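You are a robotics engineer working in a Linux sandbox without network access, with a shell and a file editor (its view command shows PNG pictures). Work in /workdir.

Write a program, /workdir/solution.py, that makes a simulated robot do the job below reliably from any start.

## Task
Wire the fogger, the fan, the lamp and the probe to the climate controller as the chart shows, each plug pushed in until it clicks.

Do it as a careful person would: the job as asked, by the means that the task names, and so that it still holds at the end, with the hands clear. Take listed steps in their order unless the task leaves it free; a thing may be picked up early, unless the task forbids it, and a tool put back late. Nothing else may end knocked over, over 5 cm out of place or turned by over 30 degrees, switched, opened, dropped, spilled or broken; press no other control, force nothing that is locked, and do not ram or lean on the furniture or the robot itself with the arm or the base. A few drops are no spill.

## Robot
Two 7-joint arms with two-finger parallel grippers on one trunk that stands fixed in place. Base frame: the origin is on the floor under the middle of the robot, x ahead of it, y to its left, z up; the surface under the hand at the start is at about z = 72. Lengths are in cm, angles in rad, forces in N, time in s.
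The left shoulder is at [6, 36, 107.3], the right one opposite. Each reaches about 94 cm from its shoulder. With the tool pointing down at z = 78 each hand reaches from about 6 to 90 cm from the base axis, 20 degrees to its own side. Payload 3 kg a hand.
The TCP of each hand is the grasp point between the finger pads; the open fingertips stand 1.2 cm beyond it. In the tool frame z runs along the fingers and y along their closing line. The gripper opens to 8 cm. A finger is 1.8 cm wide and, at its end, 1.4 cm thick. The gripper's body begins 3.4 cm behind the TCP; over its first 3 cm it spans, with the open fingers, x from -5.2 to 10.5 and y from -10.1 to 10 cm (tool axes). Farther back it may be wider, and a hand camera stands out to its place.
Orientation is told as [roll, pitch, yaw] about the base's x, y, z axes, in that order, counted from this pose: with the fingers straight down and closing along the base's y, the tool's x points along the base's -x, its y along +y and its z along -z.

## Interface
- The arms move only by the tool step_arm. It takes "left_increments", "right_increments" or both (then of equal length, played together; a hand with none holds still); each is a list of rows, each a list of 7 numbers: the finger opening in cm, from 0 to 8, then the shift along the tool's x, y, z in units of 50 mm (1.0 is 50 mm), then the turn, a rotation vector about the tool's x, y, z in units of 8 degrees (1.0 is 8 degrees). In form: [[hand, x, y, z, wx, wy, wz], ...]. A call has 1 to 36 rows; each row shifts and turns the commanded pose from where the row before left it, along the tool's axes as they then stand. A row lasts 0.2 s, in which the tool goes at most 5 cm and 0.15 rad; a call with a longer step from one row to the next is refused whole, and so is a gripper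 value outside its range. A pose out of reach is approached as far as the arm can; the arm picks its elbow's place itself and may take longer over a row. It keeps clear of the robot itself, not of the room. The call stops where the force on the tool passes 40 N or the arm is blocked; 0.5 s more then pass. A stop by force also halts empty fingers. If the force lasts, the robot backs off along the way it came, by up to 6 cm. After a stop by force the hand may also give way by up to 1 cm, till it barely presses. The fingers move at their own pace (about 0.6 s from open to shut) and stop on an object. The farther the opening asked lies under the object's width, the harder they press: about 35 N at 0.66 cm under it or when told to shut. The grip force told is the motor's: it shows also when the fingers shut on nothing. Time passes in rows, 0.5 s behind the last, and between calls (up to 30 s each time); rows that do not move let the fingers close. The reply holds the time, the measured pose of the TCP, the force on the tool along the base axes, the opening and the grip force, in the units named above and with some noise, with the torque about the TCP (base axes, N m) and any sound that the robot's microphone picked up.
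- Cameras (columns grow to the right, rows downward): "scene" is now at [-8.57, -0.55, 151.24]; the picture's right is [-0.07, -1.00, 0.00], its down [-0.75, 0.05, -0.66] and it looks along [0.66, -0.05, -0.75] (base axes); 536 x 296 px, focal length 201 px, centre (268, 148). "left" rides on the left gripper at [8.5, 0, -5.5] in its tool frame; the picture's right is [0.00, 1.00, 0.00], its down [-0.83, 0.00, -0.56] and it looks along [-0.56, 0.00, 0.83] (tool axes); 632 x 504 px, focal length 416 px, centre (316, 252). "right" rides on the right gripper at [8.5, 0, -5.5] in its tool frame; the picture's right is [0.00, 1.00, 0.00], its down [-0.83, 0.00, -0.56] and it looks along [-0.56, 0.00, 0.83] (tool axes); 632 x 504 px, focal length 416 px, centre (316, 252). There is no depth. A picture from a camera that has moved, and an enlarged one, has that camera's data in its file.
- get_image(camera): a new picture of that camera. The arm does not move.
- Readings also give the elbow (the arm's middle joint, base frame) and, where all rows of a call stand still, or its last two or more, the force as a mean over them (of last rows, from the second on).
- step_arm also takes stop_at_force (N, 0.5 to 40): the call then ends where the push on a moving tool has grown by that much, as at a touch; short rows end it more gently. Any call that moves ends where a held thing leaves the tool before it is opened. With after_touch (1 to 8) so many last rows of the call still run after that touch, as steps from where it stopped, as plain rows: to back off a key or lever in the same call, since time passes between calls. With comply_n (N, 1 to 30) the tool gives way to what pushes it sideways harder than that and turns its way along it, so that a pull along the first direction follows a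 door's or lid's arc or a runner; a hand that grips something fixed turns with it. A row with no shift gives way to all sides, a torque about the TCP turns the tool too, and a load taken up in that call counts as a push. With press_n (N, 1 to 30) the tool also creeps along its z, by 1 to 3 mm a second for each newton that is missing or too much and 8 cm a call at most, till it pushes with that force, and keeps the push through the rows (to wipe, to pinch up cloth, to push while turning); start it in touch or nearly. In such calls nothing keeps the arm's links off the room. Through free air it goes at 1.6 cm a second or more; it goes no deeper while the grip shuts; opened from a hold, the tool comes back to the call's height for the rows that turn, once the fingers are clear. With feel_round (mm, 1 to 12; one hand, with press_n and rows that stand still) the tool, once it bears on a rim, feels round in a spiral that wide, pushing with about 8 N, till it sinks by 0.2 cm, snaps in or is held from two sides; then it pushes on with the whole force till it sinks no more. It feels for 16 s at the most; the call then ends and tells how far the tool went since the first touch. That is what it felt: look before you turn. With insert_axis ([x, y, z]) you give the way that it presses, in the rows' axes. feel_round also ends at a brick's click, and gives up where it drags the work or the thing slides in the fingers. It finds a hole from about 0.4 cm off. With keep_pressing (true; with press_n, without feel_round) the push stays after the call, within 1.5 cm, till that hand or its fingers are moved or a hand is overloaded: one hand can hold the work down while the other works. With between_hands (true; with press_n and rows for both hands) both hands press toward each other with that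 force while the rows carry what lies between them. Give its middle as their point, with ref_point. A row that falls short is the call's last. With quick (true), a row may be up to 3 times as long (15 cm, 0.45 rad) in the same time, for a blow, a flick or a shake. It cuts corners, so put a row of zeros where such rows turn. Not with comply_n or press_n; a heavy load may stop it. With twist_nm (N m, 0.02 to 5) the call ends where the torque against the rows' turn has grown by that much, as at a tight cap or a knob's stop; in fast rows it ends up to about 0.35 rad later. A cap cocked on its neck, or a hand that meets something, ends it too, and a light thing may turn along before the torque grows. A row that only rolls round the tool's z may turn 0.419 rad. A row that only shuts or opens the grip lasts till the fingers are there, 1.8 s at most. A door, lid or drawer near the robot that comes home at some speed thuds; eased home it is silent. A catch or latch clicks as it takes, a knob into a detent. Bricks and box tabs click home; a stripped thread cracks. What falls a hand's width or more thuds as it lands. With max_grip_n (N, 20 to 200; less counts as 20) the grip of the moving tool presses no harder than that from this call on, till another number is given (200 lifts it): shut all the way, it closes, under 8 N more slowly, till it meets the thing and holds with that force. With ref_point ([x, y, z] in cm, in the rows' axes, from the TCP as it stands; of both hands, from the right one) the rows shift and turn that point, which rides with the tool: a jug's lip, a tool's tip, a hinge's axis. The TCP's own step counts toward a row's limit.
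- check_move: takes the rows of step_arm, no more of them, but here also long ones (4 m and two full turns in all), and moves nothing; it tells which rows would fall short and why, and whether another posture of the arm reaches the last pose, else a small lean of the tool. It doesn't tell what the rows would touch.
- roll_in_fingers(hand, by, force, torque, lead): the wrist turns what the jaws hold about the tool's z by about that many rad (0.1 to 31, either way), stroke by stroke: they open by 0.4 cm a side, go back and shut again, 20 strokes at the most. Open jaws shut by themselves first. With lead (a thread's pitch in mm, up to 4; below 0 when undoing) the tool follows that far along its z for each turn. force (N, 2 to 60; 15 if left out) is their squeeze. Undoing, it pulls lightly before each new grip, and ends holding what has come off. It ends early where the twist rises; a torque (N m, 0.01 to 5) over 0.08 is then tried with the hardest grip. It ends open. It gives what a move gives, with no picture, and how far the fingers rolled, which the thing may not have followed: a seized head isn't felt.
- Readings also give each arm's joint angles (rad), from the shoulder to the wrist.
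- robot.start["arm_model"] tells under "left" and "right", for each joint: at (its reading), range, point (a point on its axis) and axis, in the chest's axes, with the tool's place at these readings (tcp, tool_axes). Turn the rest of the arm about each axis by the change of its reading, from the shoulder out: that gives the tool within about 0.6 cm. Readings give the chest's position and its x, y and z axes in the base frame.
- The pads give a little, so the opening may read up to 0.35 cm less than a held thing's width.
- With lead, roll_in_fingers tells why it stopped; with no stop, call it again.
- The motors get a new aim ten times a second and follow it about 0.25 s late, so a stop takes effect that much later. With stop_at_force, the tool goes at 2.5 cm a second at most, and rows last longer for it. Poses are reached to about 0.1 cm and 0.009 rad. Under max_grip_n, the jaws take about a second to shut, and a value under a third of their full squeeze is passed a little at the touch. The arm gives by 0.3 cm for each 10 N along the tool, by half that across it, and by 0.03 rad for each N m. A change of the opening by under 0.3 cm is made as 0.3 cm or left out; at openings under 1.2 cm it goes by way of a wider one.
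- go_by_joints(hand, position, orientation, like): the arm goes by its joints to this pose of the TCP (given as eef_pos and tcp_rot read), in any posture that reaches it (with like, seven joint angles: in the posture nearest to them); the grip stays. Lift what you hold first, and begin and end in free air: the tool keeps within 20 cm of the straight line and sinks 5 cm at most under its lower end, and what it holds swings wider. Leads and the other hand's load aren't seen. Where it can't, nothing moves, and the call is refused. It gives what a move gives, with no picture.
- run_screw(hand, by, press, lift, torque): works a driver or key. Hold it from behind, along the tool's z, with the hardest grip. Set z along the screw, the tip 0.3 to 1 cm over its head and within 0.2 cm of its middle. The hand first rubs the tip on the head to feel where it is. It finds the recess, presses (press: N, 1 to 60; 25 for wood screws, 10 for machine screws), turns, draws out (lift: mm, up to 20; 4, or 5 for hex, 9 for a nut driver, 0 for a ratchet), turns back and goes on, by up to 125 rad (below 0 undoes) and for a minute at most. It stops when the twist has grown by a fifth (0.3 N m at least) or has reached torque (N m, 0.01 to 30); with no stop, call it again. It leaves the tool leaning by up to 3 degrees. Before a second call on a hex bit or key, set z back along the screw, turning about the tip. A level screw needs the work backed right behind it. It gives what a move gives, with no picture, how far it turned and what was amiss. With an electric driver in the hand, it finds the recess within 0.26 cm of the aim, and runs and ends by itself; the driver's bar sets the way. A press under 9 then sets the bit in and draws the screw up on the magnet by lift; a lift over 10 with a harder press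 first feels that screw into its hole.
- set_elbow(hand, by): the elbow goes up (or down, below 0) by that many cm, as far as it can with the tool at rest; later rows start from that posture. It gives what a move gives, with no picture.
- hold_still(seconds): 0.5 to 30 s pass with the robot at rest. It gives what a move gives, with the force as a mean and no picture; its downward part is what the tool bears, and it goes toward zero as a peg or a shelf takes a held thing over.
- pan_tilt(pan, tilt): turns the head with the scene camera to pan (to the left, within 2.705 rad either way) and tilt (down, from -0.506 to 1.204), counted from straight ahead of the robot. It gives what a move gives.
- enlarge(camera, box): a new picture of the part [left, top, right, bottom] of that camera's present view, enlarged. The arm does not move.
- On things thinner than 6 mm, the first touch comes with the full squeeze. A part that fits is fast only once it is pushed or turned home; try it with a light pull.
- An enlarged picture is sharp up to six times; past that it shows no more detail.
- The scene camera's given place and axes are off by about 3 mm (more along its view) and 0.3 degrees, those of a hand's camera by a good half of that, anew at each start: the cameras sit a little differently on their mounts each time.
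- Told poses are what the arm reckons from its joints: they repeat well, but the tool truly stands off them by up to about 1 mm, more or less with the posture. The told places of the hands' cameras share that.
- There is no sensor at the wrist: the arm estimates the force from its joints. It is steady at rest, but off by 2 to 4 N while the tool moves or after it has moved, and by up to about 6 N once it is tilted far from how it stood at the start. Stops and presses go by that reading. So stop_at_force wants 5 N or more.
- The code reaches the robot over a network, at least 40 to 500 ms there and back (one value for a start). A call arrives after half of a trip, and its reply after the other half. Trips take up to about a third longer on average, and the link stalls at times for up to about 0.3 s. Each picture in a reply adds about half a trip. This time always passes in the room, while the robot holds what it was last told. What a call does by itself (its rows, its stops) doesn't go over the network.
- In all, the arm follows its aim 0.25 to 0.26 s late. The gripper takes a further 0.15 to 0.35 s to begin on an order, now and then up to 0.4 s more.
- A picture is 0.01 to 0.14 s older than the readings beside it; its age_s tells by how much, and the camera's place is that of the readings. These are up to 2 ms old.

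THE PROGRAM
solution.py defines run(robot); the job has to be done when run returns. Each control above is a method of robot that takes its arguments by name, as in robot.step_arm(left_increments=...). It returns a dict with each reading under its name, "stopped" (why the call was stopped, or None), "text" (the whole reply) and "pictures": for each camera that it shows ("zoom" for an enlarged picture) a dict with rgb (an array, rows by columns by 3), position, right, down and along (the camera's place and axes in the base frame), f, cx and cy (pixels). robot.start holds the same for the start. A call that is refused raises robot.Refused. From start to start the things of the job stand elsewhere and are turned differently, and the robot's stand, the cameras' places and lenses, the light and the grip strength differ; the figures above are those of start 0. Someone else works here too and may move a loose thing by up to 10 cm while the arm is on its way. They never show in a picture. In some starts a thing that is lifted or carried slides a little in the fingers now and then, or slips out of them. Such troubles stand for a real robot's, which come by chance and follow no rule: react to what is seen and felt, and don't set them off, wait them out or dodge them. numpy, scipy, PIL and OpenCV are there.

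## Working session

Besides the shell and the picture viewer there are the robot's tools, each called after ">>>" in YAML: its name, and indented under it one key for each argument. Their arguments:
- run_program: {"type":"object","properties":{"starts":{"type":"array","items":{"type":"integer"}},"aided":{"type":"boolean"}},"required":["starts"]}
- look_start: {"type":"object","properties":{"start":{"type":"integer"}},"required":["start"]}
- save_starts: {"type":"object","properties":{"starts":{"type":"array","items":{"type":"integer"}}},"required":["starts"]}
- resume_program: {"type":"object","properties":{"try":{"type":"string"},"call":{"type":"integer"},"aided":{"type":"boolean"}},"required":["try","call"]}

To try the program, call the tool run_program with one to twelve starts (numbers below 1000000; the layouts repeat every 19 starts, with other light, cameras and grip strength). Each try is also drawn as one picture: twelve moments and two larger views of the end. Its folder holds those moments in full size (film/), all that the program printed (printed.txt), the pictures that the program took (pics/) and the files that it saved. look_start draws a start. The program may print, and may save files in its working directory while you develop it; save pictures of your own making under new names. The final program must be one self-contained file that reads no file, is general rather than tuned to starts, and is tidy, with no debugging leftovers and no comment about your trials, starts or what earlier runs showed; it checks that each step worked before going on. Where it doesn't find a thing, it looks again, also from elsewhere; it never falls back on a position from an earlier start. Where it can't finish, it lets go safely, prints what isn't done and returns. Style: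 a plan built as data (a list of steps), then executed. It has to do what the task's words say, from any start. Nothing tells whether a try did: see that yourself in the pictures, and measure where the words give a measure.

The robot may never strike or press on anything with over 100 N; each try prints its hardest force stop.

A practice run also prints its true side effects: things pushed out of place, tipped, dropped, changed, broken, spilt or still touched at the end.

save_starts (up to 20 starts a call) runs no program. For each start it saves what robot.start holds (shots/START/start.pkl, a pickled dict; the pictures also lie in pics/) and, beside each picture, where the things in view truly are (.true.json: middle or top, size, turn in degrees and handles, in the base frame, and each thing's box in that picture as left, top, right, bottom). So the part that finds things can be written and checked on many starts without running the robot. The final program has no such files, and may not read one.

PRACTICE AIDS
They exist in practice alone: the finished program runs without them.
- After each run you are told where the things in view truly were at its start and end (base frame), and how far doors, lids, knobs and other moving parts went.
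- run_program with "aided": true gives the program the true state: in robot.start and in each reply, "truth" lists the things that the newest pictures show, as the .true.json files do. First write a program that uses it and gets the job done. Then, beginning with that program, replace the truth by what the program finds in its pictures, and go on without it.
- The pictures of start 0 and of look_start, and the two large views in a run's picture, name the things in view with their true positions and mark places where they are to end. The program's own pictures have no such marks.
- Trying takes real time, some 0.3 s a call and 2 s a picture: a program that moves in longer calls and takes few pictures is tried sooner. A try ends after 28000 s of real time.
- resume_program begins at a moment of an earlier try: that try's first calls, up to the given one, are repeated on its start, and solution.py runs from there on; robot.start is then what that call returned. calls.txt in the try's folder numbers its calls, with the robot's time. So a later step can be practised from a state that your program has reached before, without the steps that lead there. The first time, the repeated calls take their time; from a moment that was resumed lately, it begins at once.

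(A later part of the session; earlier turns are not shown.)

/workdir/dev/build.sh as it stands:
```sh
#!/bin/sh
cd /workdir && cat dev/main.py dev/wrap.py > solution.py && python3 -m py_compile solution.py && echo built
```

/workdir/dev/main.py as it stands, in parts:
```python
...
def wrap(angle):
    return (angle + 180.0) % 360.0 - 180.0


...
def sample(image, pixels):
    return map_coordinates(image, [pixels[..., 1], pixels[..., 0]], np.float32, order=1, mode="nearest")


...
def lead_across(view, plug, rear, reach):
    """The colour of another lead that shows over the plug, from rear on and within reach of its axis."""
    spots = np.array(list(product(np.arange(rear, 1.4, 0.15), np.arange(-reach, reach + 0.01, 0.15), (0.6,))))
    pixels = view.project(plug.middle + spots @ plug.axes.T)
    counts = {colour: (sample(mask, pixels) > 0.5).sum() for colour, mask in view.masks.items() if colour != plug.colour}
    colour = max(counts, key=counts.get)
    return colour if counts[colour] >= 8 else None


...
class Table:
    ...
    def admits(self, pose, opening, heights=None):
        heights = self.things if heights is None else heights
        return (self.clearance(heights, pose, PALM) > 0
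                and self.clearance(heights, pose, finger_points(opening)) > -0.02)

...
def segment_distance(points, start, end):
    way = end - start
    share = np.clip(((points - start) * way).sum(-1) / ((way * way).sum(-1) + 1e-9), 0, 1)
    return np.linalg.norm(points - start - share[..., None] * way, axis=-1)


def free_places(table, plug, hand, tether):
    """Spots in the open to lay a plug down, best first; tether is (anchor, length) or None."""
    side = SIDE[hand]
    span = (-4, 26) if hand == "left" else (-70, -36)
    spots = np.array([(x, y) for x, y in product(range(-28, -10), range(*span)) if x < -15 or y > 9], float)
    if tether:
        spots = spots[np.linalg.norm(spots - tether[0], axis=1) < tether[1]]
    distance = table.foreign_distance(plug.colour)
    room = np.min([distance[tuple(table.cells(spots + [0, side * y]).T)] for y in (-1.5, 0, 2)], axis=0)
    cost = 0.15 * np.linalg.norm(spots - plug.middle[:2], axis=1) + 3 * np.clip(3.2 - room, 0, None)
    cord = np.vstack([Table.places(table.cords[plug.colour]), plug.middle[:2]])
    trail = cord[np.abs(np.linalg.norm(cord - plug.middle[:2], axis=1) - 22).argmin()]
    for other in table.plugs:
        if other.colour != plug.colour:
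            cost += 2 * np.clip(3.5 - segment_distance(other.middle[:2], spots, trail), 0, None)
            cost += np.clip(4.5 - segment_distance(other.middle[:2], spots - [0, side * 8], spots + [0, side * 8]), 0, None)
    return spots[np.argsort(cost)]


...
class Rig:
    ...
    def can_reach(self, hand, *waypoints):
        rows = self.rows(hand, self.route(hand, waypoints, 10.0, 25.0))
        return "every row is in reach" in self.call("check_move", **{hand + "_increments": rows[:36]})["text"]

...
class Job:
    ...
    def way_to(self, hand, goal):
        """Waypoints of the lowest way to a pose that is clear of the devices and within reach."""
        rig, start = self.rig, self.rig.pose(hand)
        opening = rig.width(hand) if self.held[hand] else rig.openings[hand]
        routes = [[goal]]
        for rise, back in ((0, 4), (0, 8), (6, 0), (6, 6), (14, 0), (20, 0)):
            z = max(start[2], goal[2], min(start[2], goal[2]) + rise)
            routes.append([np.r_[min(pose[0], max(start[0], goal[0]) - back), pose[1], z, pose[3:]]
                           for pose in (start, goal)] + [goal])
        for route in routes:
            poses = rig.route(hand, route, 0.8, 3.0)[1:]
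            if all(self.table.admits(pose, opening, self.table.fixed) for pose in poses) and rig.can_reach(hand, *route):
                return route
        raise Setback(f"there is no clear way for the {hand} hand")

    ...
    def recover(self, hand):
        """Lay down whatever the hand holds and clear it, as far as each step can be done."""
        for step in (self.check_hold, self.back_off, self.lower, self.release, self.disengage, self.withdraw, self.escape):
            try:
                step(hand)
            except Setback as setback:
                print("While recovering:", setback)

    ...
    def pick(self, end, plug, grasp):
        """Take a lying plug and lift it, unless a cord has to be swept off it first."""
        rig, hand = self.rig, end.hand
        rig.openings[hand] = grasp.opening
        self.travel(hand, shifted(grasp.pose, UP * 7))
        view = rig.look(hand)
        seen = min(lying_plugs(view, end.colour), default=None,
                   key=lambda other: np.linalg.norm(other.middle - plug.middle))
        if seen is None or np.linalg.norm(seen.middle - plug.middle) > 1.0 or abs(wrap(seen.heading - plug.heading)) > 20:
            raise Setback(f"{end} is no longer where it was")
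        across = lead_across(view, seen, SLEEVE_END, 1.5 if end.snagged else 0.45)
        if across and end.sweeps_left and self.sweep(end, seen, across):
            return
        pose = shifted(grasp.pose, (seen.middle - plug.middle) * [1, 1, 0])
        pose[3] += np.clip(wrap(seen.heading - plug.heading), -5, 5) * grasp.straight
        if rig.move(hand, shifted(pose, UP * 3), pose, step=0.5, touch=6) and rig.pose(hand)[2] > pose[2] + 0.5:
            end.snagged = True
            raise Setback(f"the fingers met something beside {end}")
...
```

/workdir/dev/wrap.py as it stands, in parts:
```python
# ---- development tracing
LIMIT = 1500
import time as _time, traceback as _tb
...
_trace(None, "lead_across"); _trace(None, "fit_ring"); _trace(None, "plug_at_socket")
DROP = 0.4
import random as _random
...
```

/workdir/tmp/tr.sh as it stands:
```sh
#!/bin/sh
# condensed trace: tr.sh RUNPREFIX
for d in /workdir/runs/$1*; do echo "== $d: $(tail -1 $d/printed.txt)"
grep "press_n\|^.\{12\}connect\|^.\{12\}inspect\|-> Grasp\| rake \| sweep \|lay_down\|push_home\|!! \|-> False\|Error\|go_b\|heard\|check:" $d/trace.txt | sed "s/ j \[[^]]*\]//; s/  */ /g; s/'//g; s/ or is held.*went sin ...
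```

View /workdir/tmp/a.png

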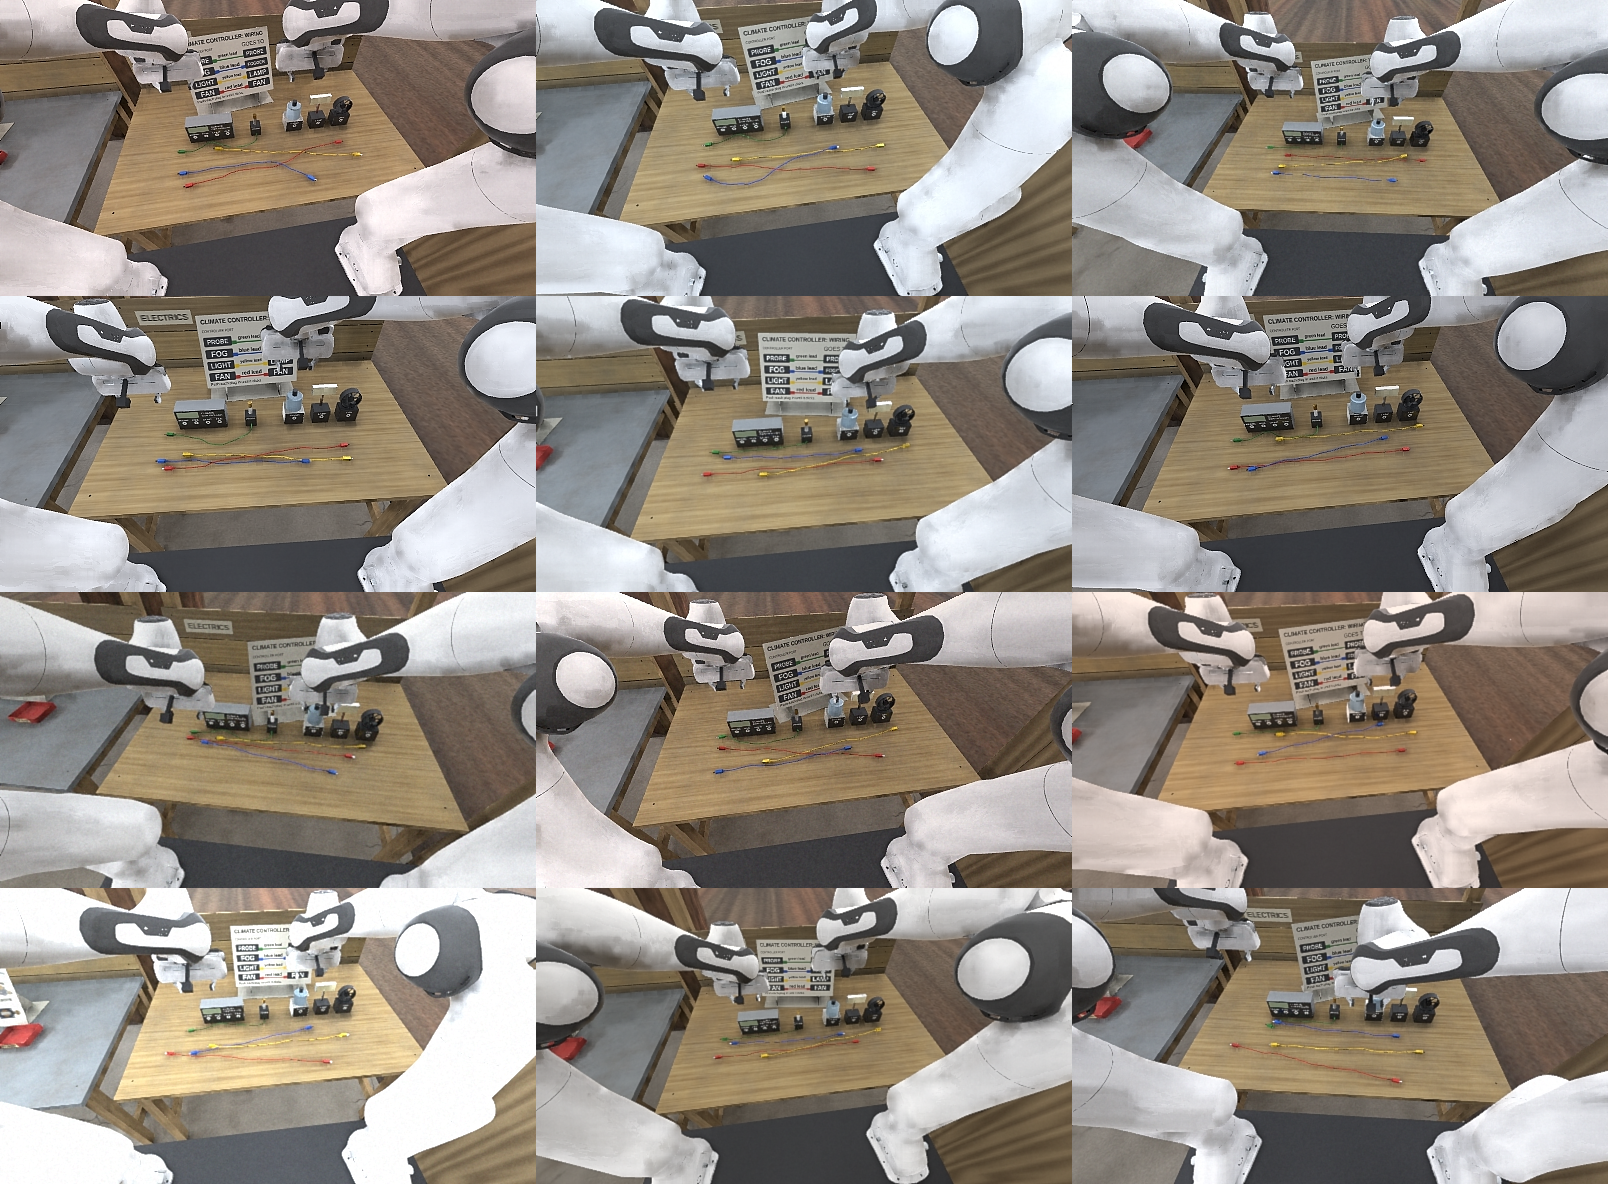

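```bash
cd /workdir && python3 - <<'E'
p='dev/main.py'; s=open(p).read()
def rep(a,b):
    global s
    assert s.count(a)==1,a
    s=s.replace(a,b)
rep('''    counts = {colour: (sample(mask, pixels) > 0.5).sum() for colour, mask in view.masks.items() if colour != plug.colour}
''','''    counts = {colour: (sample(mask, pixels) > 0.5).sum()
              for colour, mask in view.masks.items() if colour != plug.colour}
''')
rep('''            cost += np.clip(4.5 - segment_distance(other.middle[:2], spots - [0, side * 8], spots + [0, side * 8]), 0, None)
''','''            cost += np.clip(4.5 - segment_distance(other.middle[:2], spots - [0, 8], spots + [0, 8]), 0, None)
''')
rep('''            if all(self.table.admits(pose, opening, self.table.fixed) for pose in poses) and rig.can_reach(hand, *route):
''','''            clear = all(self.table.admits(pose, opening, self.table.fixed) for pose in poses)
            if clear and rig.can_reach(hand, *route):
''')
rep('''        for step in (self.check_hold, self.back_off, self.lower, self.release, self.disengage, self.withdraw, self.escape):
''','''        for step in (self.check_hold, self.back_off, self.lower, self.release,
                     self.disengage, self.withdraw, self.escape):
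''')
rep('''        if seen is None or np.linalg.norm(seen.middle - plug.middle) > 1.0 or abs(wrap(seen.heading - plug.heading)) > 20:
''','''        if (seen is None or np.linalg.norm(seen.middle - plug.middle) > 1.0
                or abs(wrap(seen.heading - plug.heading)) > 20):
''')
open(p,'w').write(s)
E
sed -i 's/^DROP = 0.4/DROP = 0/; s/^LIMIT = 1500/LIMIT = 2000/' dev/wrap.py && sh dev/build.sh && cp dev/main.py dev/main_v4.py && python3 -c "print([(s,s%19) for s in range(3002,3021)])"
```

```text
built
[(3002, 0), (3003, 1), (3004, 2), (3005, 3), (3006, 4), (3007, 5), (3008, 6), (3009, 7), (3010, 8), (3011, 9), (3012, 10), (3013, 11), (3014, 12), (3015, 13), (3016, 14), (3017, 15), (3018, 16), (3019, 17), (3020, 18)]
```

>>> run_program:
  starts: [3002,3003,3004,3005,3006,3007,3008,3009,3010,3011]

```text
start 3002: the program ran to its end; ended at 2001 s after 1433 calls; force stops 0; side effects: none; picture: runs/018_start3002/film.png
truly, at the start (base frame, cm): blue lead middle [53.8, 3.8, 72.2]; blue plug middle [50.8, 32.1, 72.7], turned 6.0 degrees; blue plug middle [56.6, -24.6, 72.7], turned -174.0 degrees; yellow lead middle [62.0, -4.5, 72.3]; yellow plug middle [66.5, 27.0, 72.7], turned -7.0 degrees; yellow plug middle [58.1, -36.2, 72.7], turned 172.0 degrees; red lead middle [65.6, 2.4, 72.2]; red plug middle [60.0, 37.3, 72.7], turned 5.0 degrees; red plug middle [70.7, -32.6, 72.7], turned -171.0 degrees; green lead middle [69.4, 13.7, 72.4]; green plug middle [72.5, 30.1, 72.7], turned -4.0 degrees
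truly, at the end (base frame, cm): blue lead middle [63.8, 2.5, 73.7]; blue plug middle [71.9, 25.4, 76.0], turned -87.0 degrees; yellow lead middle [63.4, -5.2, 73.4]; yellow plug middle [71.9, 20.5, 76.0], turned -89.0 degrees; yellow plug middle [71.7, -28.9, 75.9], turned -92.0 degrees; red lead middle [64.2, -10.1, 73.3]; red plug middle [71.9, 15.6, 75.9], turned -91.0 degrees; red plug middle [71.8, -40.9, 75.8], turned -92.0 degrees; green lead middle [66.1, 14.5, 74.0]; green plug middle [72.2, 30.5, 76.0], turned -88.0 degrees
green plug for the PROBE socket is not to be seen
Trying again: the green plug for the PROBE socket is no longer where it was
Trying again: the green plug for the PROBE socket is no longer where it was
Trying again: the green plug for the PROBE socket is no longer where it was
Trying again: the green plug for the PROBE socket is no longer where it was
Trying again: the green plug for the PROBE socket is no longer where it was
Trying again: the green plug for the PROBE socket is not to be seen
Trying again: the red plug for the fan socket is no longer where it was
Trying again: the red plug for the fan socket is no longer where it was
Traceback (most recent call last):
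  File "solution.py", line 1317, in run
    _run(robot)
    ~~~~^^^^^^^
  File "solution.py", line 1215, in run
    step(*arguments)
    ~~~~^^^^^^^^^^^^
  File "solution.py", line 1275, in g
    r = fn(*a, **k)
  File "solution.py", line 1191, in inspect
    self.connect(end)
    ~~~~~~~~~~~~^^^^^
  File "solution.py", line 1275, in g
    r = fn(*a, **k)
  File "solution.py", line 1173, in connect
    self.attempt(end.hand, self.try_connecting, end)
    ~~~~~~~~~~~~^^^^^^^^^^^^^^^^^^^^^^^^^^^^^^^^^^^^
  File "solution.py", line 1205, in attempt
    action(*arguments)
    ~~~~~~^^^^^^^^^^^^
  File "solution.py", line 1275, in g
    r = fn(*a, **k)
  File "solution.py", line 1180, in try_connecting
    if self.get_hold(end, plug):
       ~~~~~~~~~~~~~^^^^^^^^^^^
  File "solution.py", line 1060, in get_hold
    if awkward and self.rake(end, plug):
                   ~~~~~~~~~^^^^^^^^^^^
  File "solution.py", line 1275, in g
    r = fn(*a, **k)
  File "solution.py", line 1032, in rake
    self.withdraw(hand)
    ~~~~~~~~~~~~~^^^^^^
  File "solution.py", line 869, in withdraw
    self.travel(hand, LOOKOUT[hand])
    ~~~~~~~~~~~^^^^^^^^^^^^^^^^^^^^^
  File "solution.py", line 850, in travel
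    self.rig.move(hand, *self.way_to(hand, goal))
    ~~~~~~~~~~~~~^^^^^^^^^^^^^^^^^^^^^^^^^^^^^^^^
  File "solution.py", line 666, in move
    reply = self.step(hand, self.rows(hand, part), **options)
  File "solution.py", line 621, in step
    return self.call("step_arm", **{hand + "_increments": rows}, **options)
           ~~~~~~~~~^^^^^^^^^^^^^^^^^^^^^^^^^^^^^^^^^^^^^^^^^^^^^^^^^^^^^^^
  File "solution.py", line 1252, in _traced_call
    if _S["t"] > LIMIT: raise RuntimeError("time limit")
                        ^^^^^^^^^^^^^^^^^^^^^^^^^^^^^^^^
RuntimeError: time limit
sim 2001 s, real 3616 s, 1434 calls

start 3003: the program ran to its end; ended at 388 s after 302 calls; force stops 0; side effects: none; picture: runs/018_start3003/film.png
truly, at the start (base frame, cm): blue lead middle [42.4, 5.3, 72.2]; blue plug middle [43.6, 33.8, 72.7], turned -2.0 degrees; yellow lead middle [51.2, 0.1, 72.3]; yellow plug middle [47.6, 31.9, 72.7], turned 6.0 degrees; yellow plug middle [56.3, -31.3, 72.8], turned -163.0 degrees; red lead middle [54.5, -5.0, 72.2]; red plug middle [55.1, 30.4, 72.7], turned -1.0 degrees; red plug middle [53.8, -40.4, 72.7], turned -176.0 degrees; green lead middle [61.1, 19.8, 72.4]; green plug middle [60.4, 41.6, 72.7], turned 4.0 degrees; wiring chart middle [90.0, -2.8, 90.3], turned -74.0 degrees
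truly, at the end (base frame, cm): blue lead middle [52.4, 3.8, 73.6]; blue plug middle [62.0, 25.5, 76.0], turned -89.0 degrees; blue plug middle [62.0, -17.0, 76.0], turned -90.0 degrees; yellow lead middle [52.3, -3.4, 73.3]; yellow plug middle [61.9, 20.5, 76.0], turned -90.0 degrees; yellow plug middle [62.0, -28.9, 76.0], turned -92.0 degrees; red lead middle [52.6, -12.3, 73.4]; red plug middle [62.0, 15.5, 76.0], turned -89.0 degrees; red plug middle [62.0, -41.0, 76.0], turned -90.0 degrees; green lead middle [55.8, 17.4, 73.2]; green plug middle [62.2, 30.5, 76.0], turned -90.0 degrees
sim 387 s, real 860 s, 302 calls

start 3004: the program ran to its end; ended at 574 s after 367 calls; force stops 0; side effects: none; picture: runs/018_start3004/film.png
truly, at the start (base frame, cm): blue lead middle [60.8, -0.8, 72.2]; blue plug middle [60.7, 27.7, 72.7], turned 0.0 degrees; blue plug middle [60.8, -29.3, 72.7], turned -180.0 degrees; yellow lead middle [63.6, -16.6, 72.3]; yellow plug middle [63.1, 15.4, 72.7], turned -2.0 degrees; yellow plug middle [65.2, -48.5, 72.7], turned -177.0 degrees; red lead middle [48.0, 1.6, 72.2]; red plug middle [42.6, 36.7, 72.7], turned 9.0 degrees; red plug middle [53.4, -33.5, 72.7], turned -171.0 degrees; green lead middle [65.2, 12.3, 72.3]; green plug middle [65.8, 32.6, 72.7], turned 1.0 degrees
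truly, at the end (base frame, cm): blue lead middle [57.3, -0.9, 73.5]; blue plug middle [67.0, 20.5, 76.0], turned -90.0 degrees; blue plug middle [67.0, -21.9, 76.0], turned -92.0 degrees; yellow lead middle [57.4, -9.4, 73.4]; yellow plug middle [66.9, 15.5, 76.0], turned -89.0 degrees; yellow plug middle [67.0, -33.9, 76.1], turned -90.0 degrees; red lead middle [57.0, -17.4, 73.4]; red plug middle [67.0, 10.5, 76.0], turned -90.0 degrees; red plug middle [67.0, -45.9, 76.0], turned -91.0 degrees; green lead middle [60.8, 10.5, 73.0]; green plug middle [67.2, 25.5, 76.0], turned -90.0 degrees
sim 573 s, real 1149 s, 367 calls

start 3005: the program ran to its end; ended at 335 s after 261 calls; force stops 0; side effects: none; picture: runs/018_start3005/film.png
truly, at the start (base frame, cm): blue lead middle [49.5, 9.5, 72.2]; blue plug middle [51.4, 37.8, 72.7], turned -3.0 degrees; blue plug middle [47.5, -18.9, 72.7], turned 176.0 degrees; yellow lead middle [51.1, -3.3, 72.2]; yellow plug middle [53.8, 28.5, 72.7], turned -6.0 degrees; yellow plug middle [47.5, -35.0, 72.7], turned 174.0 degrees; red lead middle [51.9, -0.9, 72.4]; red plug middle [47.6, 34.2, 72.7], turned 3.0 degrees; red plug middle [54.5, -36.1, 72.7], turned -174.0 degrees; green lead middle [62.3, 16.8, 72.3]; green plug middle [65.5, 37.3, 72.7], turned -7.0 degrees
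truly, at the end (base frame, cm): blue lead middle [57.3, 4.0, 73.6]; blue plug middle [66.9, 25.5, 76.0], turned -88.0 degrees; blue plug middle [67.0, -17.0, 76.0], turned -90.0 degrees; yellow lead middle [56.6, -4.3, 73.6]; yellow plug middle [66.9, 20.5, 76.0], turned -90.0 degrees; yellow plug middle [66.9, -28.9, 76.0], turned -92.0 degrees; red lead middle [56.8, -12.3, 73.3]; red plug middle [67.0, 15.5, 76.0], turned -90.0 degrees; red plug middle [66.9, -40.9, 76.1], turned -93.0 degrees; green lead middle [60.2, 16.0, 73.2]; green plug middle [67.2, 30.5, 76.0], turned -90.0 degrees
sim 335 s, real 744 s, 261 calls

start 3006: the program ran to its end; ended at 470 s after 283 calls; force stops 0; side effects: none; picture: runs/018_start3006/film.png
truly, at the start (base frame, cm): blue lead middle [47.8, -7.9, 72.2]; blue plug middle [41.9, 19.9, 72.7], turned 8.0 degrees; blue plug middle [54.0, -35.7, 72.7], turned -167.0 degrees; yellow lead middle [48.3, -21.9, 72.3]; yellow plug middle [52.2, 9.3, 72.7], turned 4.0 degrees; yellow plug middle [46.5, -53.5, 72.7], turned 173.0 degrees; red lead middle [46.0, -2.7, 72.3]; red plug middle [48.9, 32.4, 72.7], turned -5.0 degrees; red plug middle [42.7, -37.9, 72.7], turned 175.0 degrees; green lead middle [59.2, -2.2, 72.3]; green plug middle [62.2, 16.1, 72.7], turned -6.0 degrees
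truly, at the end (base frame, cm): blue lead middle [57.7, -11.2, 73.5]; blue plug middle [67.0, 10.5, 76.0], turned -89.0 degrees; blue plug middle [67.0, -32.0, 76.0], turned -91.0 degrees; yellow lead middle [57.2, -19.7, 73.4]; yellow plug middle [66.9, 5.5, 76.0], turned -89.0 degrees; yellow plug middle [66.8, -44.0, 76.0], turned -90.0 degrees; red lead middle [57.3, -26.6, 73.4]; red plug middle [67.0, 0.5, 76.0], turned -89.0 degrees; red plug middle [67.0, -56.0, 76.0], turned -91.0 degrees; green lead middle [60.2, 0.5, 73.2]; green plug middle [67.2, 15.5, 76.0], turned -90.0 degrees
sim 467 s, real 1044 s, 283 calls

start 3007: the program ran to its end; ended at 443 s after 339 calls; force stops 0; side effects: none; picture: runs/018_start3007/film.png
truly, at the start (base frame, cm): blue lead middle [62.6, 2.1, 72.2]; blue plug middle [59.8, 30.4, 72.7], turned 6.0 degrees; blue plug middle [65.3, -26.3, 72.7], turned -174.0 degrees; yellow lead middle [57.8, -5.3, 72.2]; yellow plug middle [52.7, 26.2, 72.7], turned 9.0 degrees; yellow plug middle [63.1, -36.9, 72.7], turned -171.0 degrees; red lead middle [47.8, 17.7, 72.2]; red plug middle [41.1, 52.5, 72.7], turned 11.0 degrees; red plug middle [54.4, -17.2, 72.7], turned -169.0 degrees; green lead middle [65.2, 23.8, 72.3]; green plug middle [62.3, 45.1, 72.7], turned 5.0 degrees
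truly, at the end (base frame, cm): blue lead middle [57.5, 9.3, 73.5]; blue plug middle [67.0, 30.5, 76.0], turned -89.0 degrees; blue plug middle [67.0, -11.9, 76.0], turned -91.0 degrees; yellow lead middle [56.7, 0.6, 73.6]; yellow plug middle [66.9, 25.5, 76.0], turned -89.0 degrees; yellow plug middle [66.9, -23.9, 76.1], turned -91.0 degrees; red lead middle [56.9, -7.8, 73.3]; red plug middle [66.9, 20.5, 75.9], turned -89.0 degrees; red plug middle [67.0, -35.9, 76.0], turned -91.0 degrees; green lead middle [60.8, 21.8, 73.1]; green plug middle [67.2, 35.5, 76.0], turned -90.0 degrees
sim 442 s, real 998 s, 339 calls

start 3008: the program ran to its end; ended at 508 s after 342 calls; force stops 0; side effects: none; picture: runs/018_start3008/film.png
truly, at the start (base frame, cm): blue lead middle [54.7, -0.1, 72.3]; blue plug middle [60.2, -27.9, 72.7], turned -168.0 degrees; yellow lead middle [55.6, -10.7, 72.2]; yellow plug middle [58.8, 20.9, 72.7], turned 1.0 degrees; yellow plug middle [53.5, -42.4, 72.7], turned 178.0 degrees; red lead middle [44.2, 1.1, 72.2]; red plug middle [44.0, -34.4, 72.7], turned 180.0 degrees; green lead middle [61.3, 19.4, 72.4]; green plug middle [61.4, 41.3, 72.7], turned 2.0 degrees; wiring chart middle [87.6, -5.7, 90.3], turned -79.0 degrees
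truly, at the end (base frame, cm): blue lead middle [52.5, 4.1, 73.4]; blue plug middle [61.9, 25.5, 76.0], turned -89.0 degrees; blue plug middle [62.0, -16.9, 76.0], turned -91.0 degrees; yellow lead middle [52.6, -4.8, 73.4]; yellow plug middle [61.9, 20.5, 76.0], turned -90.0 degrees; yellow plug middle [62.0, -29.0, 76.0], turned -89.0 degrees; red lead middle [52.4, -11.7, 73.2]; red plug middle [62.0, 15.5, 76.0], turned -89.0 degrees; red plug middle [62.0, -40.9, 76.0], turned -93.0 degrees; green lead middle [55.8, 17.2, 73.1]; green plug middle [62.2, 30.5, 76.0], turned -90.0 degrees; wiring chart middle [87.6, -5.7, 90.3], turned -79.0 degrees
sim 506 s, real 1161 s, 342 calls

start 3009: the program ran to its end; ended at 347 s after 262 calls; force stops 0; side effects: none; picture: runs/018_start3009/film.png
truly, at the start (base frame, cm): blue lead middle [59.6, -1.7, 72.2]; blue plug middle [54.6, 26.4, 72.7], turned 9.0 degrees; blue plug middle [64.5, -29.7, 72.7], turned -170.0 degrees; yellow lead middle [56.9, -13.6, 72.3]; yellow plug middle [57.4, 18.4, 72.9], turned -5.0 degrees; yellow plug middle [57.7, -45.5, 72.7], turned -179.0 degrees; red lead middle [49.3, 2.3, 72.2]; red plug middle [55.4, 37.2, 72.7], turned -12.0 degrees; green lead middle [71.1, 8.5, 72.3]; green plug middle [69.1, 29.7, 72.7], turned 6.0 degrees
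truly, at the end (base frame, cm): blue lead middle [62.6, -6.0, 73.5]; blue plug middle [71.9, 15.5, 76.0], turned -89.0 degrees; blue plug middle [72.0, -26.9, 76.0], turned -91.0 degrees; yellow lead middle [62.1, -14.2, 73.4]; yellow plug middle [72.0, 10.5, 76.0], turned -89.0 degrees; yellow plug middle [72.0, -38.9, 76.0], turned -91.0 degrees; red lead middle [62.1, -22.7, 73.4]; red plug middle [72.0, 5.5, 76.0], turned -90.0 degrees; red plug middle [72.0, -51.0, 76.0], turned -90.0 degrees; green lead middle [65.5, 6.4, 73.2]; green plug middle [72.2, 20.6, 76.0], turned -91.0 degrees; wiring chart middle [99.4, -15.4, 90.3], turned -92.0 degrees
sim 347 s, real 783 s, 262 calls

start 3010: the program ran to its end; ended at 490 s after 335 calls; force stops 0; side effects: none; picture: runs/018_start3010/film.png
truly, at the start (base frame, cm): blue lead middle [56.5, -1.6, 72.2]; blue plug middle [57.8, 26.9, 72.7], turned -3.0 degrees; blue plug middle [56.8, -30.0, 72.7], turned -176.0 degrees; yellow lead middle [52.3, -20.3, 72.3]; yellow plug middle [47.5, 11.2, 72.7], turned 1.0 degrees; yellow plug middle [57.3, -51.9, 72.7], turned -171.0 degrees; red lead middle [50.3, -1.5, 72.2]; red plug middle [49.8, 33.9, 72.7], turned 1.0 degrees; red plug middle [50.6, -36.9, 72.7], turned -180.0 degrees; green lead middle [61.7, 10.7, 72.5]; green plug middle [61.3, 32.6, 72.7], turned -6.0 degrees; wiring chart middle [90.7, -10.4, 90.3], turned -97.0 degrees
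truly, at the end (base frame, cm): blue lead middle [52.7, -5.9, 73.6]; blue plug middle [62.0, 15.5, 76.0], turned -90.0 degrees; blue plug middle [62.0, -27.0, 76.0], turned -90.0 degrees; yellow lead middle [52.3, -14.9, 73.6]; yellow plug middle [61.9, 10.5, 76.0], turned -88.0 degrees; yellow plug middle [62.0, -39.0, 76.0], turned -90.0 degrees; red lead middle [52.8, -21.3, 73.2]; red plug middle [61.9, 5.5, 76.0], turned -89.0 degrees; red plug middle [62.0, -50.9, 76.0], turned -91.0 degrees; green lead middle [55.8, 7.5, 73.4]; green plug middle [62.2, 20.5, 76.0], turned -90.0 degrees
sim 488 s, real 1051 s, 335 calls

start 3011: the program ran to its end; ended at 488 s after 364 calls; force stops 0; side effects: none; picture: runs/018_start3011/film.png
truly, at the start (base frame, cm): blue lead middle [56.7, 6.2, 72.2]; blue plug middle [59.7, 34.5, 72.7], turned -8.0 degrees; blue plug middle [54.3, -22.2, 72.7], turned 176.0 degrees; yellow lead middle [46.0, 0.7, 72.2]; yellow plug middle [46.2, 32.7, 72.7], turned 0.0 degrees; yellow plug middle [45.9, -31.2, 72.7], turned 180.0 degrees; red lead middle [38.3, 15.2, 72.2]; red plug middle [44.9, 50.1, 72.7], turned -11.0 degrees; red plug middle [31.6, -19.6, 72.7], turned 169.0 degrees; green lead middle [60.8, 23.6, 72.4]; green plug middle [57.2, 37.8, 72.7], turned -23.0 degrees; wiring chart middle [88.0, 5.3, 90.3], turned -70.0 degrees
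truly, at the end (base frame, cm): blue lead middle [53.2, 9.3, 73.4]; blue plug middle [61.9, 30.5, 76.0], turned -90.0 degrees; blue plug middle [62.0, -12.0, 76.0], turned -90.0 degrees; yellow lead middle [51.8, 0.7, 73.5]; yellow plug middle [62.0, 25.5, 76.0], turned -90.0 degrees; yellow plug middle [62.0, -23.9, 76.0], turned -91.0 degrees; red lead middle [51.6, -7.7, 73.2]; red plug middle [61.9, 20.5, 76.0], turned -90.0 degrees; red plug middle [62.0, -35.9, 76.0], turned -91.0 degrees; green lead middle [61.8, 22.2, 74.5]; green plug middle [62.2, 35.5, 76.0], turned -88.0 degrees
sim 488 s, real 971 s, 364 calls
```

```bash
cd /workdir; sh tmp/tr.sh 018_start3002 150 | head -90; grep -n "plug_at_socket\|is_home\|fit_ring\|bench" runs/018_start3002/trace.txt | head -5
```

```text
== /workdir/runs/018_start3002: sim 2001 s, real 3616 s, 1434 calls
 13 17.3 -> Grasp([-7.14 4.32 1.6 36.22 0 45] open 4.8 straight False cost 7.0)
 21 28.9 lay_down yellow/left Plug(yellow [-6.97 4.45 0.7] [81.22 0 0] q0.99)
 32 44.7 rake green/left Plug(green [-0.96 7.18 0.7] [85.61 0 -0] q1.00)
 45 65.6 -> Grasp([-3.35 5.96 1.6 18.87 0 45] open 4.8 straight False cost 7.0)
 53 78.3 lay_down green/left Plug(green [-3.15 6.03 0.7] [63.87 0 -0] q1.00)
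 56 83.5 !! the left arm was stopped: stopped in row 6 (left hand): the held thing left the tool; th
 64 93.8 -> Grasp([-10.21 5.04 1.6 75.47 0 45] open 3.2 straight True cost 1.0)
 72 105.7 lay_down green/left Plug(green [-10.16 5.99 0.7] [90.47 0 0] q0.97)
 87 128.1 -> Grasp([-3.72 -55.08 1.6 -25.33 0 45] open 5.6 straight False cost 7.7)
 87 128.1 rake red/right Plug(red [-3.53 -55.17 0.7] [-80.33 0 -0] q0.96)
 105 150.5 -> Grasp([-3.73 -55.12 1.6 -16.99 0 45] open 6.4 straight False cost 8.3)
 105 150.5 rake red/right Plug(red [-3.53 -55.18 0.7] [-81.99 0 -0] q1.00)
 124 174.3 -> Grasp([-3.74 -55.06 1.6 -26.24 0 45] open 5.6 straight False cost 7.7)
 129 180.9 !! the fingers met something beside the red plug for the fan socket
 136 189.6 -> Grasp([-3.73 -55.08 1.6 -25.91 0 45] open 5.6 straight False cost 7.7)
 141 196.5 !! the fingers met something beside the red plug for the fan socket
 147 205.3 connect blue/left
 151 209.8 -> Grasp([-22.73 8.78 1.6 94.6 0 45] open 2.5 straight True cost 0.0)
 169 244.7 . step l 10 {25, fr: 3} [-2.5 2.3 4.99 -2.77 15.03 42.45] F [-1.5, 1.7, -1.5] w 1.31 el 113: [0.67, 0.03, 0.27] heard: snap
 176 254.2 connect blue/right
 180 257.3 -> Grasp([-18.05 -42.12 1.6 -84.02 0 45] open 2.5 straight True cost 0.0)
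 197 281.6 . step r 10 {25, fr: 3} [-3.19 -39.96 4.93 1.24 0.33 44.69] F [1.6, -1.9, 0.1] w 1.31 el 56: [0.65, 0.05, 0.07] heard: snap
 205 292.5 . go_b r 0 {hand: right} [-17 -43.01 36.06 -90.01 -0.14 34.09] F [2.0, -0.1, -1.1] w 2.63 el 51 
 212 300.0 -> Grasp([-3.71 -55.07 1.6 -24.62 0 45] open 5.6 straight False cost 7.7)
 217 307.1 !! the fingers met something beside the red plug for the fan socket
 224 315.7 -> Grasp([-3.73 -55.05 1.6 -25.4 0 45] open 5.6 straight False cost 7.7)
 229 322.3 !! the fingers met something beside the red plug for the fan socket
 236 331.1 -> Grasp([-3.75 -55.09 1.6 -25.93 0 45] open 5.6 straight False cost 7.7)
 241 337.8 !! the fingers met something beside the red plug for the fan socket
 248 346.4 -> Grasp([-3.79 -54.68 1.6 -26.25 0 45] open 5.6 straight False cost 8.1)
 253 353.0 !! the fingers met something beside the red plug for the fan socket
 259 361.9 connect red/left
 263 365.6 -> Grasp([-13.83 12.64 1.6 94.62 0 45] open 3.2 straight True cost 1.0)
 279 394.8 . step l 10 {25, fr: 3} [-2.88 -7.48 5.08 -1.14 0.08 43.32] F [-0.2, 0.5, 0.2] w 1.31 el 109: [0.79, 0.01, 0.13] heard: snap
 285 403.2 connect red/right
 288 406.4 rake red/right Plug(red [-2.93 -57.61 0.7] [-93.37 0 -0] q1.00)
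 304 428.3 -> Grasp([-8.2 -57.83 1.6 -53.76 0 45] open 4.8 straight False cost 7.0)
 312 439.9 lay_down red/right Plug(red [-8.07 -58 0.7] [-98.76 0 -0] q0.96)
 324 456.8 -> Grasp([-20.46 -56.13 1.6 -120.52 0 45] open 2.5 straight True cost 0.0)
 343 485.1 . step r 10 {25, fr: 3} [-3.4 -63.66 4.96 -0.16 -14.54 43.97] F [1.8, -1.1, -1.7] w 1.31 el 44: [0.62, 0.04, 0.06] heard: snap
 358 503.7 connect yellow/left
 362 507.6 -> Grasp([-18.11 3.91 1.6 74.04 0 45] open 2.5 straight True cost 0.0)
 378 532.1 . step l 10 {25, fr: 3} [-2.63 -2.44 5.12 -0.82 0.41 43.78] F [-3.0, -0.8, -3.0] w 1.31 el 109: [0.74, 0.0, 0.08] heard: snap
 385 542.7 . go_b l 0 {hand: left} [-16.96 -1.95 35.95 90.06 -0.09 34.09] F [0.0, -2.2, -0.7] w 2.63 el 113 
 385 542.7 connect yellow/right
 389 545.9 -> Grasp([-15.79 -55.34 1.6 -89.19 0 45] open 2.5 straight True cost 0.0)
 407 581.1 . step r 10 {25, fr: 3} [-3.29 -51.67 4.96 -0.35 -13.93 45.46] F [1.3, -0.1, -2.8] w 1.31 el 52: [0.73, 0.0, 0.19] heard: snap
 414 590.6 connect green/left
 420 595.6 -> Grasp([-14.7 -13.95 1.98 36.96 0 45] open 2.5 straight True cost 1.5)
 423 599.2 !! the green plug for the PROBE socket is no longer where it was
 431 608.6 -> Grasp([-14.74 -14.03 1.98 36.82 0 45] open 2.5 straight True cost 1.5)
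 434 612.2 !! the green plug for the PROBE socket is no longer where it was
 440 619.5 -> Grasp([-14.68 -14.08 1.98 37.49 0 45] open 2.5 straight True cost 1.5)
 443 623.0 !! the green plug for the PROBE socket is no longer where it was
 455 637.3 -> Grasp([-14.35 -13.88 1.94 203.96 0 20] open 3.2 straight False cost 7.1)
 459 643.9 !! the green plug for the PROBE socket is no longer where it was
 468 656.5 -> Grasp([-10.07 -7.73 1.98 19.34 0 45] open 2.5 straight True cost 1.5)
 471 660.8 !! the green plug for the PROBE socket is no longer where it was
 486 682.4 !! the green plug for the PROBE socket is not to be seen
 493 687.3 -> Grasp([-14.73 -13.98 1.98 36.37 0 45] open 2.5 straight True cost 1.5)
 496 690.8 !! the green plug for the PROBE socket is no longer where it was
 504 699.9 -> Grasp([-14.7 -14.01 1.98 38.37 0 45] open 2.5 straight True cost 1.5)
 507 703.5 !! the green plug for the PROBE socket is no longer where it was
 515 712.6 -> Grasp([-10.16 -7.76 1.98 19.23 0 45] open 2.5 straight True cost 1.5)
 518 716.6 !! the green plug for the PROBE socket is no longer where it was
 524 724.5 -> Grasp([-14.72 -14.17 1.98 38.42 0 45] open 2.5 straight True cost 1.5)
 527 728.8 !! the green plug for the PROBE socket is no longer where it was
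 533 736.0 -> Grasp([-14.8 -14.22 1.98 37.59 0 45] open 2.5 straight True cost 1.5)
 536 739.6 !! the green plug for the PROBE socket is no longer where it was
 551 760.7 !! the green plug for the PROBE socket is not to be seen
 553 763.0 inspect
 562 770.1 -> False
 563 770.1 -> False
 564 770.1 -> False
 567 772.3 -> False
 568 772.3 -> False
 569 772.3 -> False
 571 775.8 rake blue/right Plug(blue [-0.9 -39 0.7] [-1.24 0 0] q1.00)
 585 796.6 rake blue/right Plug(blue [-0.94 -38.92 0.7] [-3.58 0 0] q0.99)
 598 816.0 rake blue/right Plug(blue [-0.98 -38.89 0.7] [-3.74 0 -0] q0.99)
 611 837.3 . go_b r 0 {hand: right} [-17.01 -43.04 35.96 -89.72 -0.14 33.92] F [1.6, 0.5, -1.0] w 0.0 el 51 
 613 838.7 rake blue/right Plug(blue [-0.96 -38.89 0.7] [-3.76 0 0] q0.98)
 627 859.1 rake blue/right Plug(blue [-0.95 -38.88 0.7] [-6.19 0 0] q1.00)
 640 878.2 rake blue/right Plug(blue [-1 -38.87 0.7] [-3.54 0 0] q0.98)
 654 898.7 rake blue/right Plug(blue [-1 -38.86 0.7] [-5.52 0 -0] q0.99)
 668 919.2 rake blue/right Plug(blue [-1.01 -38.91 0.7] [-5.69 0 0] q0.98)
 681 938.5 rake blue/right Plug(blue [-1.08 -38.89 0.7] [-4.55 0 -0] q0.99)
 694 959.5 . go_b r 0 {hand: right} [-17.01 -43.01 36.05 -90.07 -0.24 33.98] F [0.8, -0.6, -1.7] w 0.0 el 51 
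 696 960.9 rake blue/right Plug(blue [-1.08 -38.9 0.7] [-4.36 0 0] q0.97)
1:   0    0.0 find_bench
10:  10   15.6   bench [73.59 22.95 72] [0.61 0 -0]
258: 150  209.8     plug_at_socket View blue/left
281: 165  231.1       fit_ring View [0 2.5 4]
293: 172  248.5         is_home blue/left View
```

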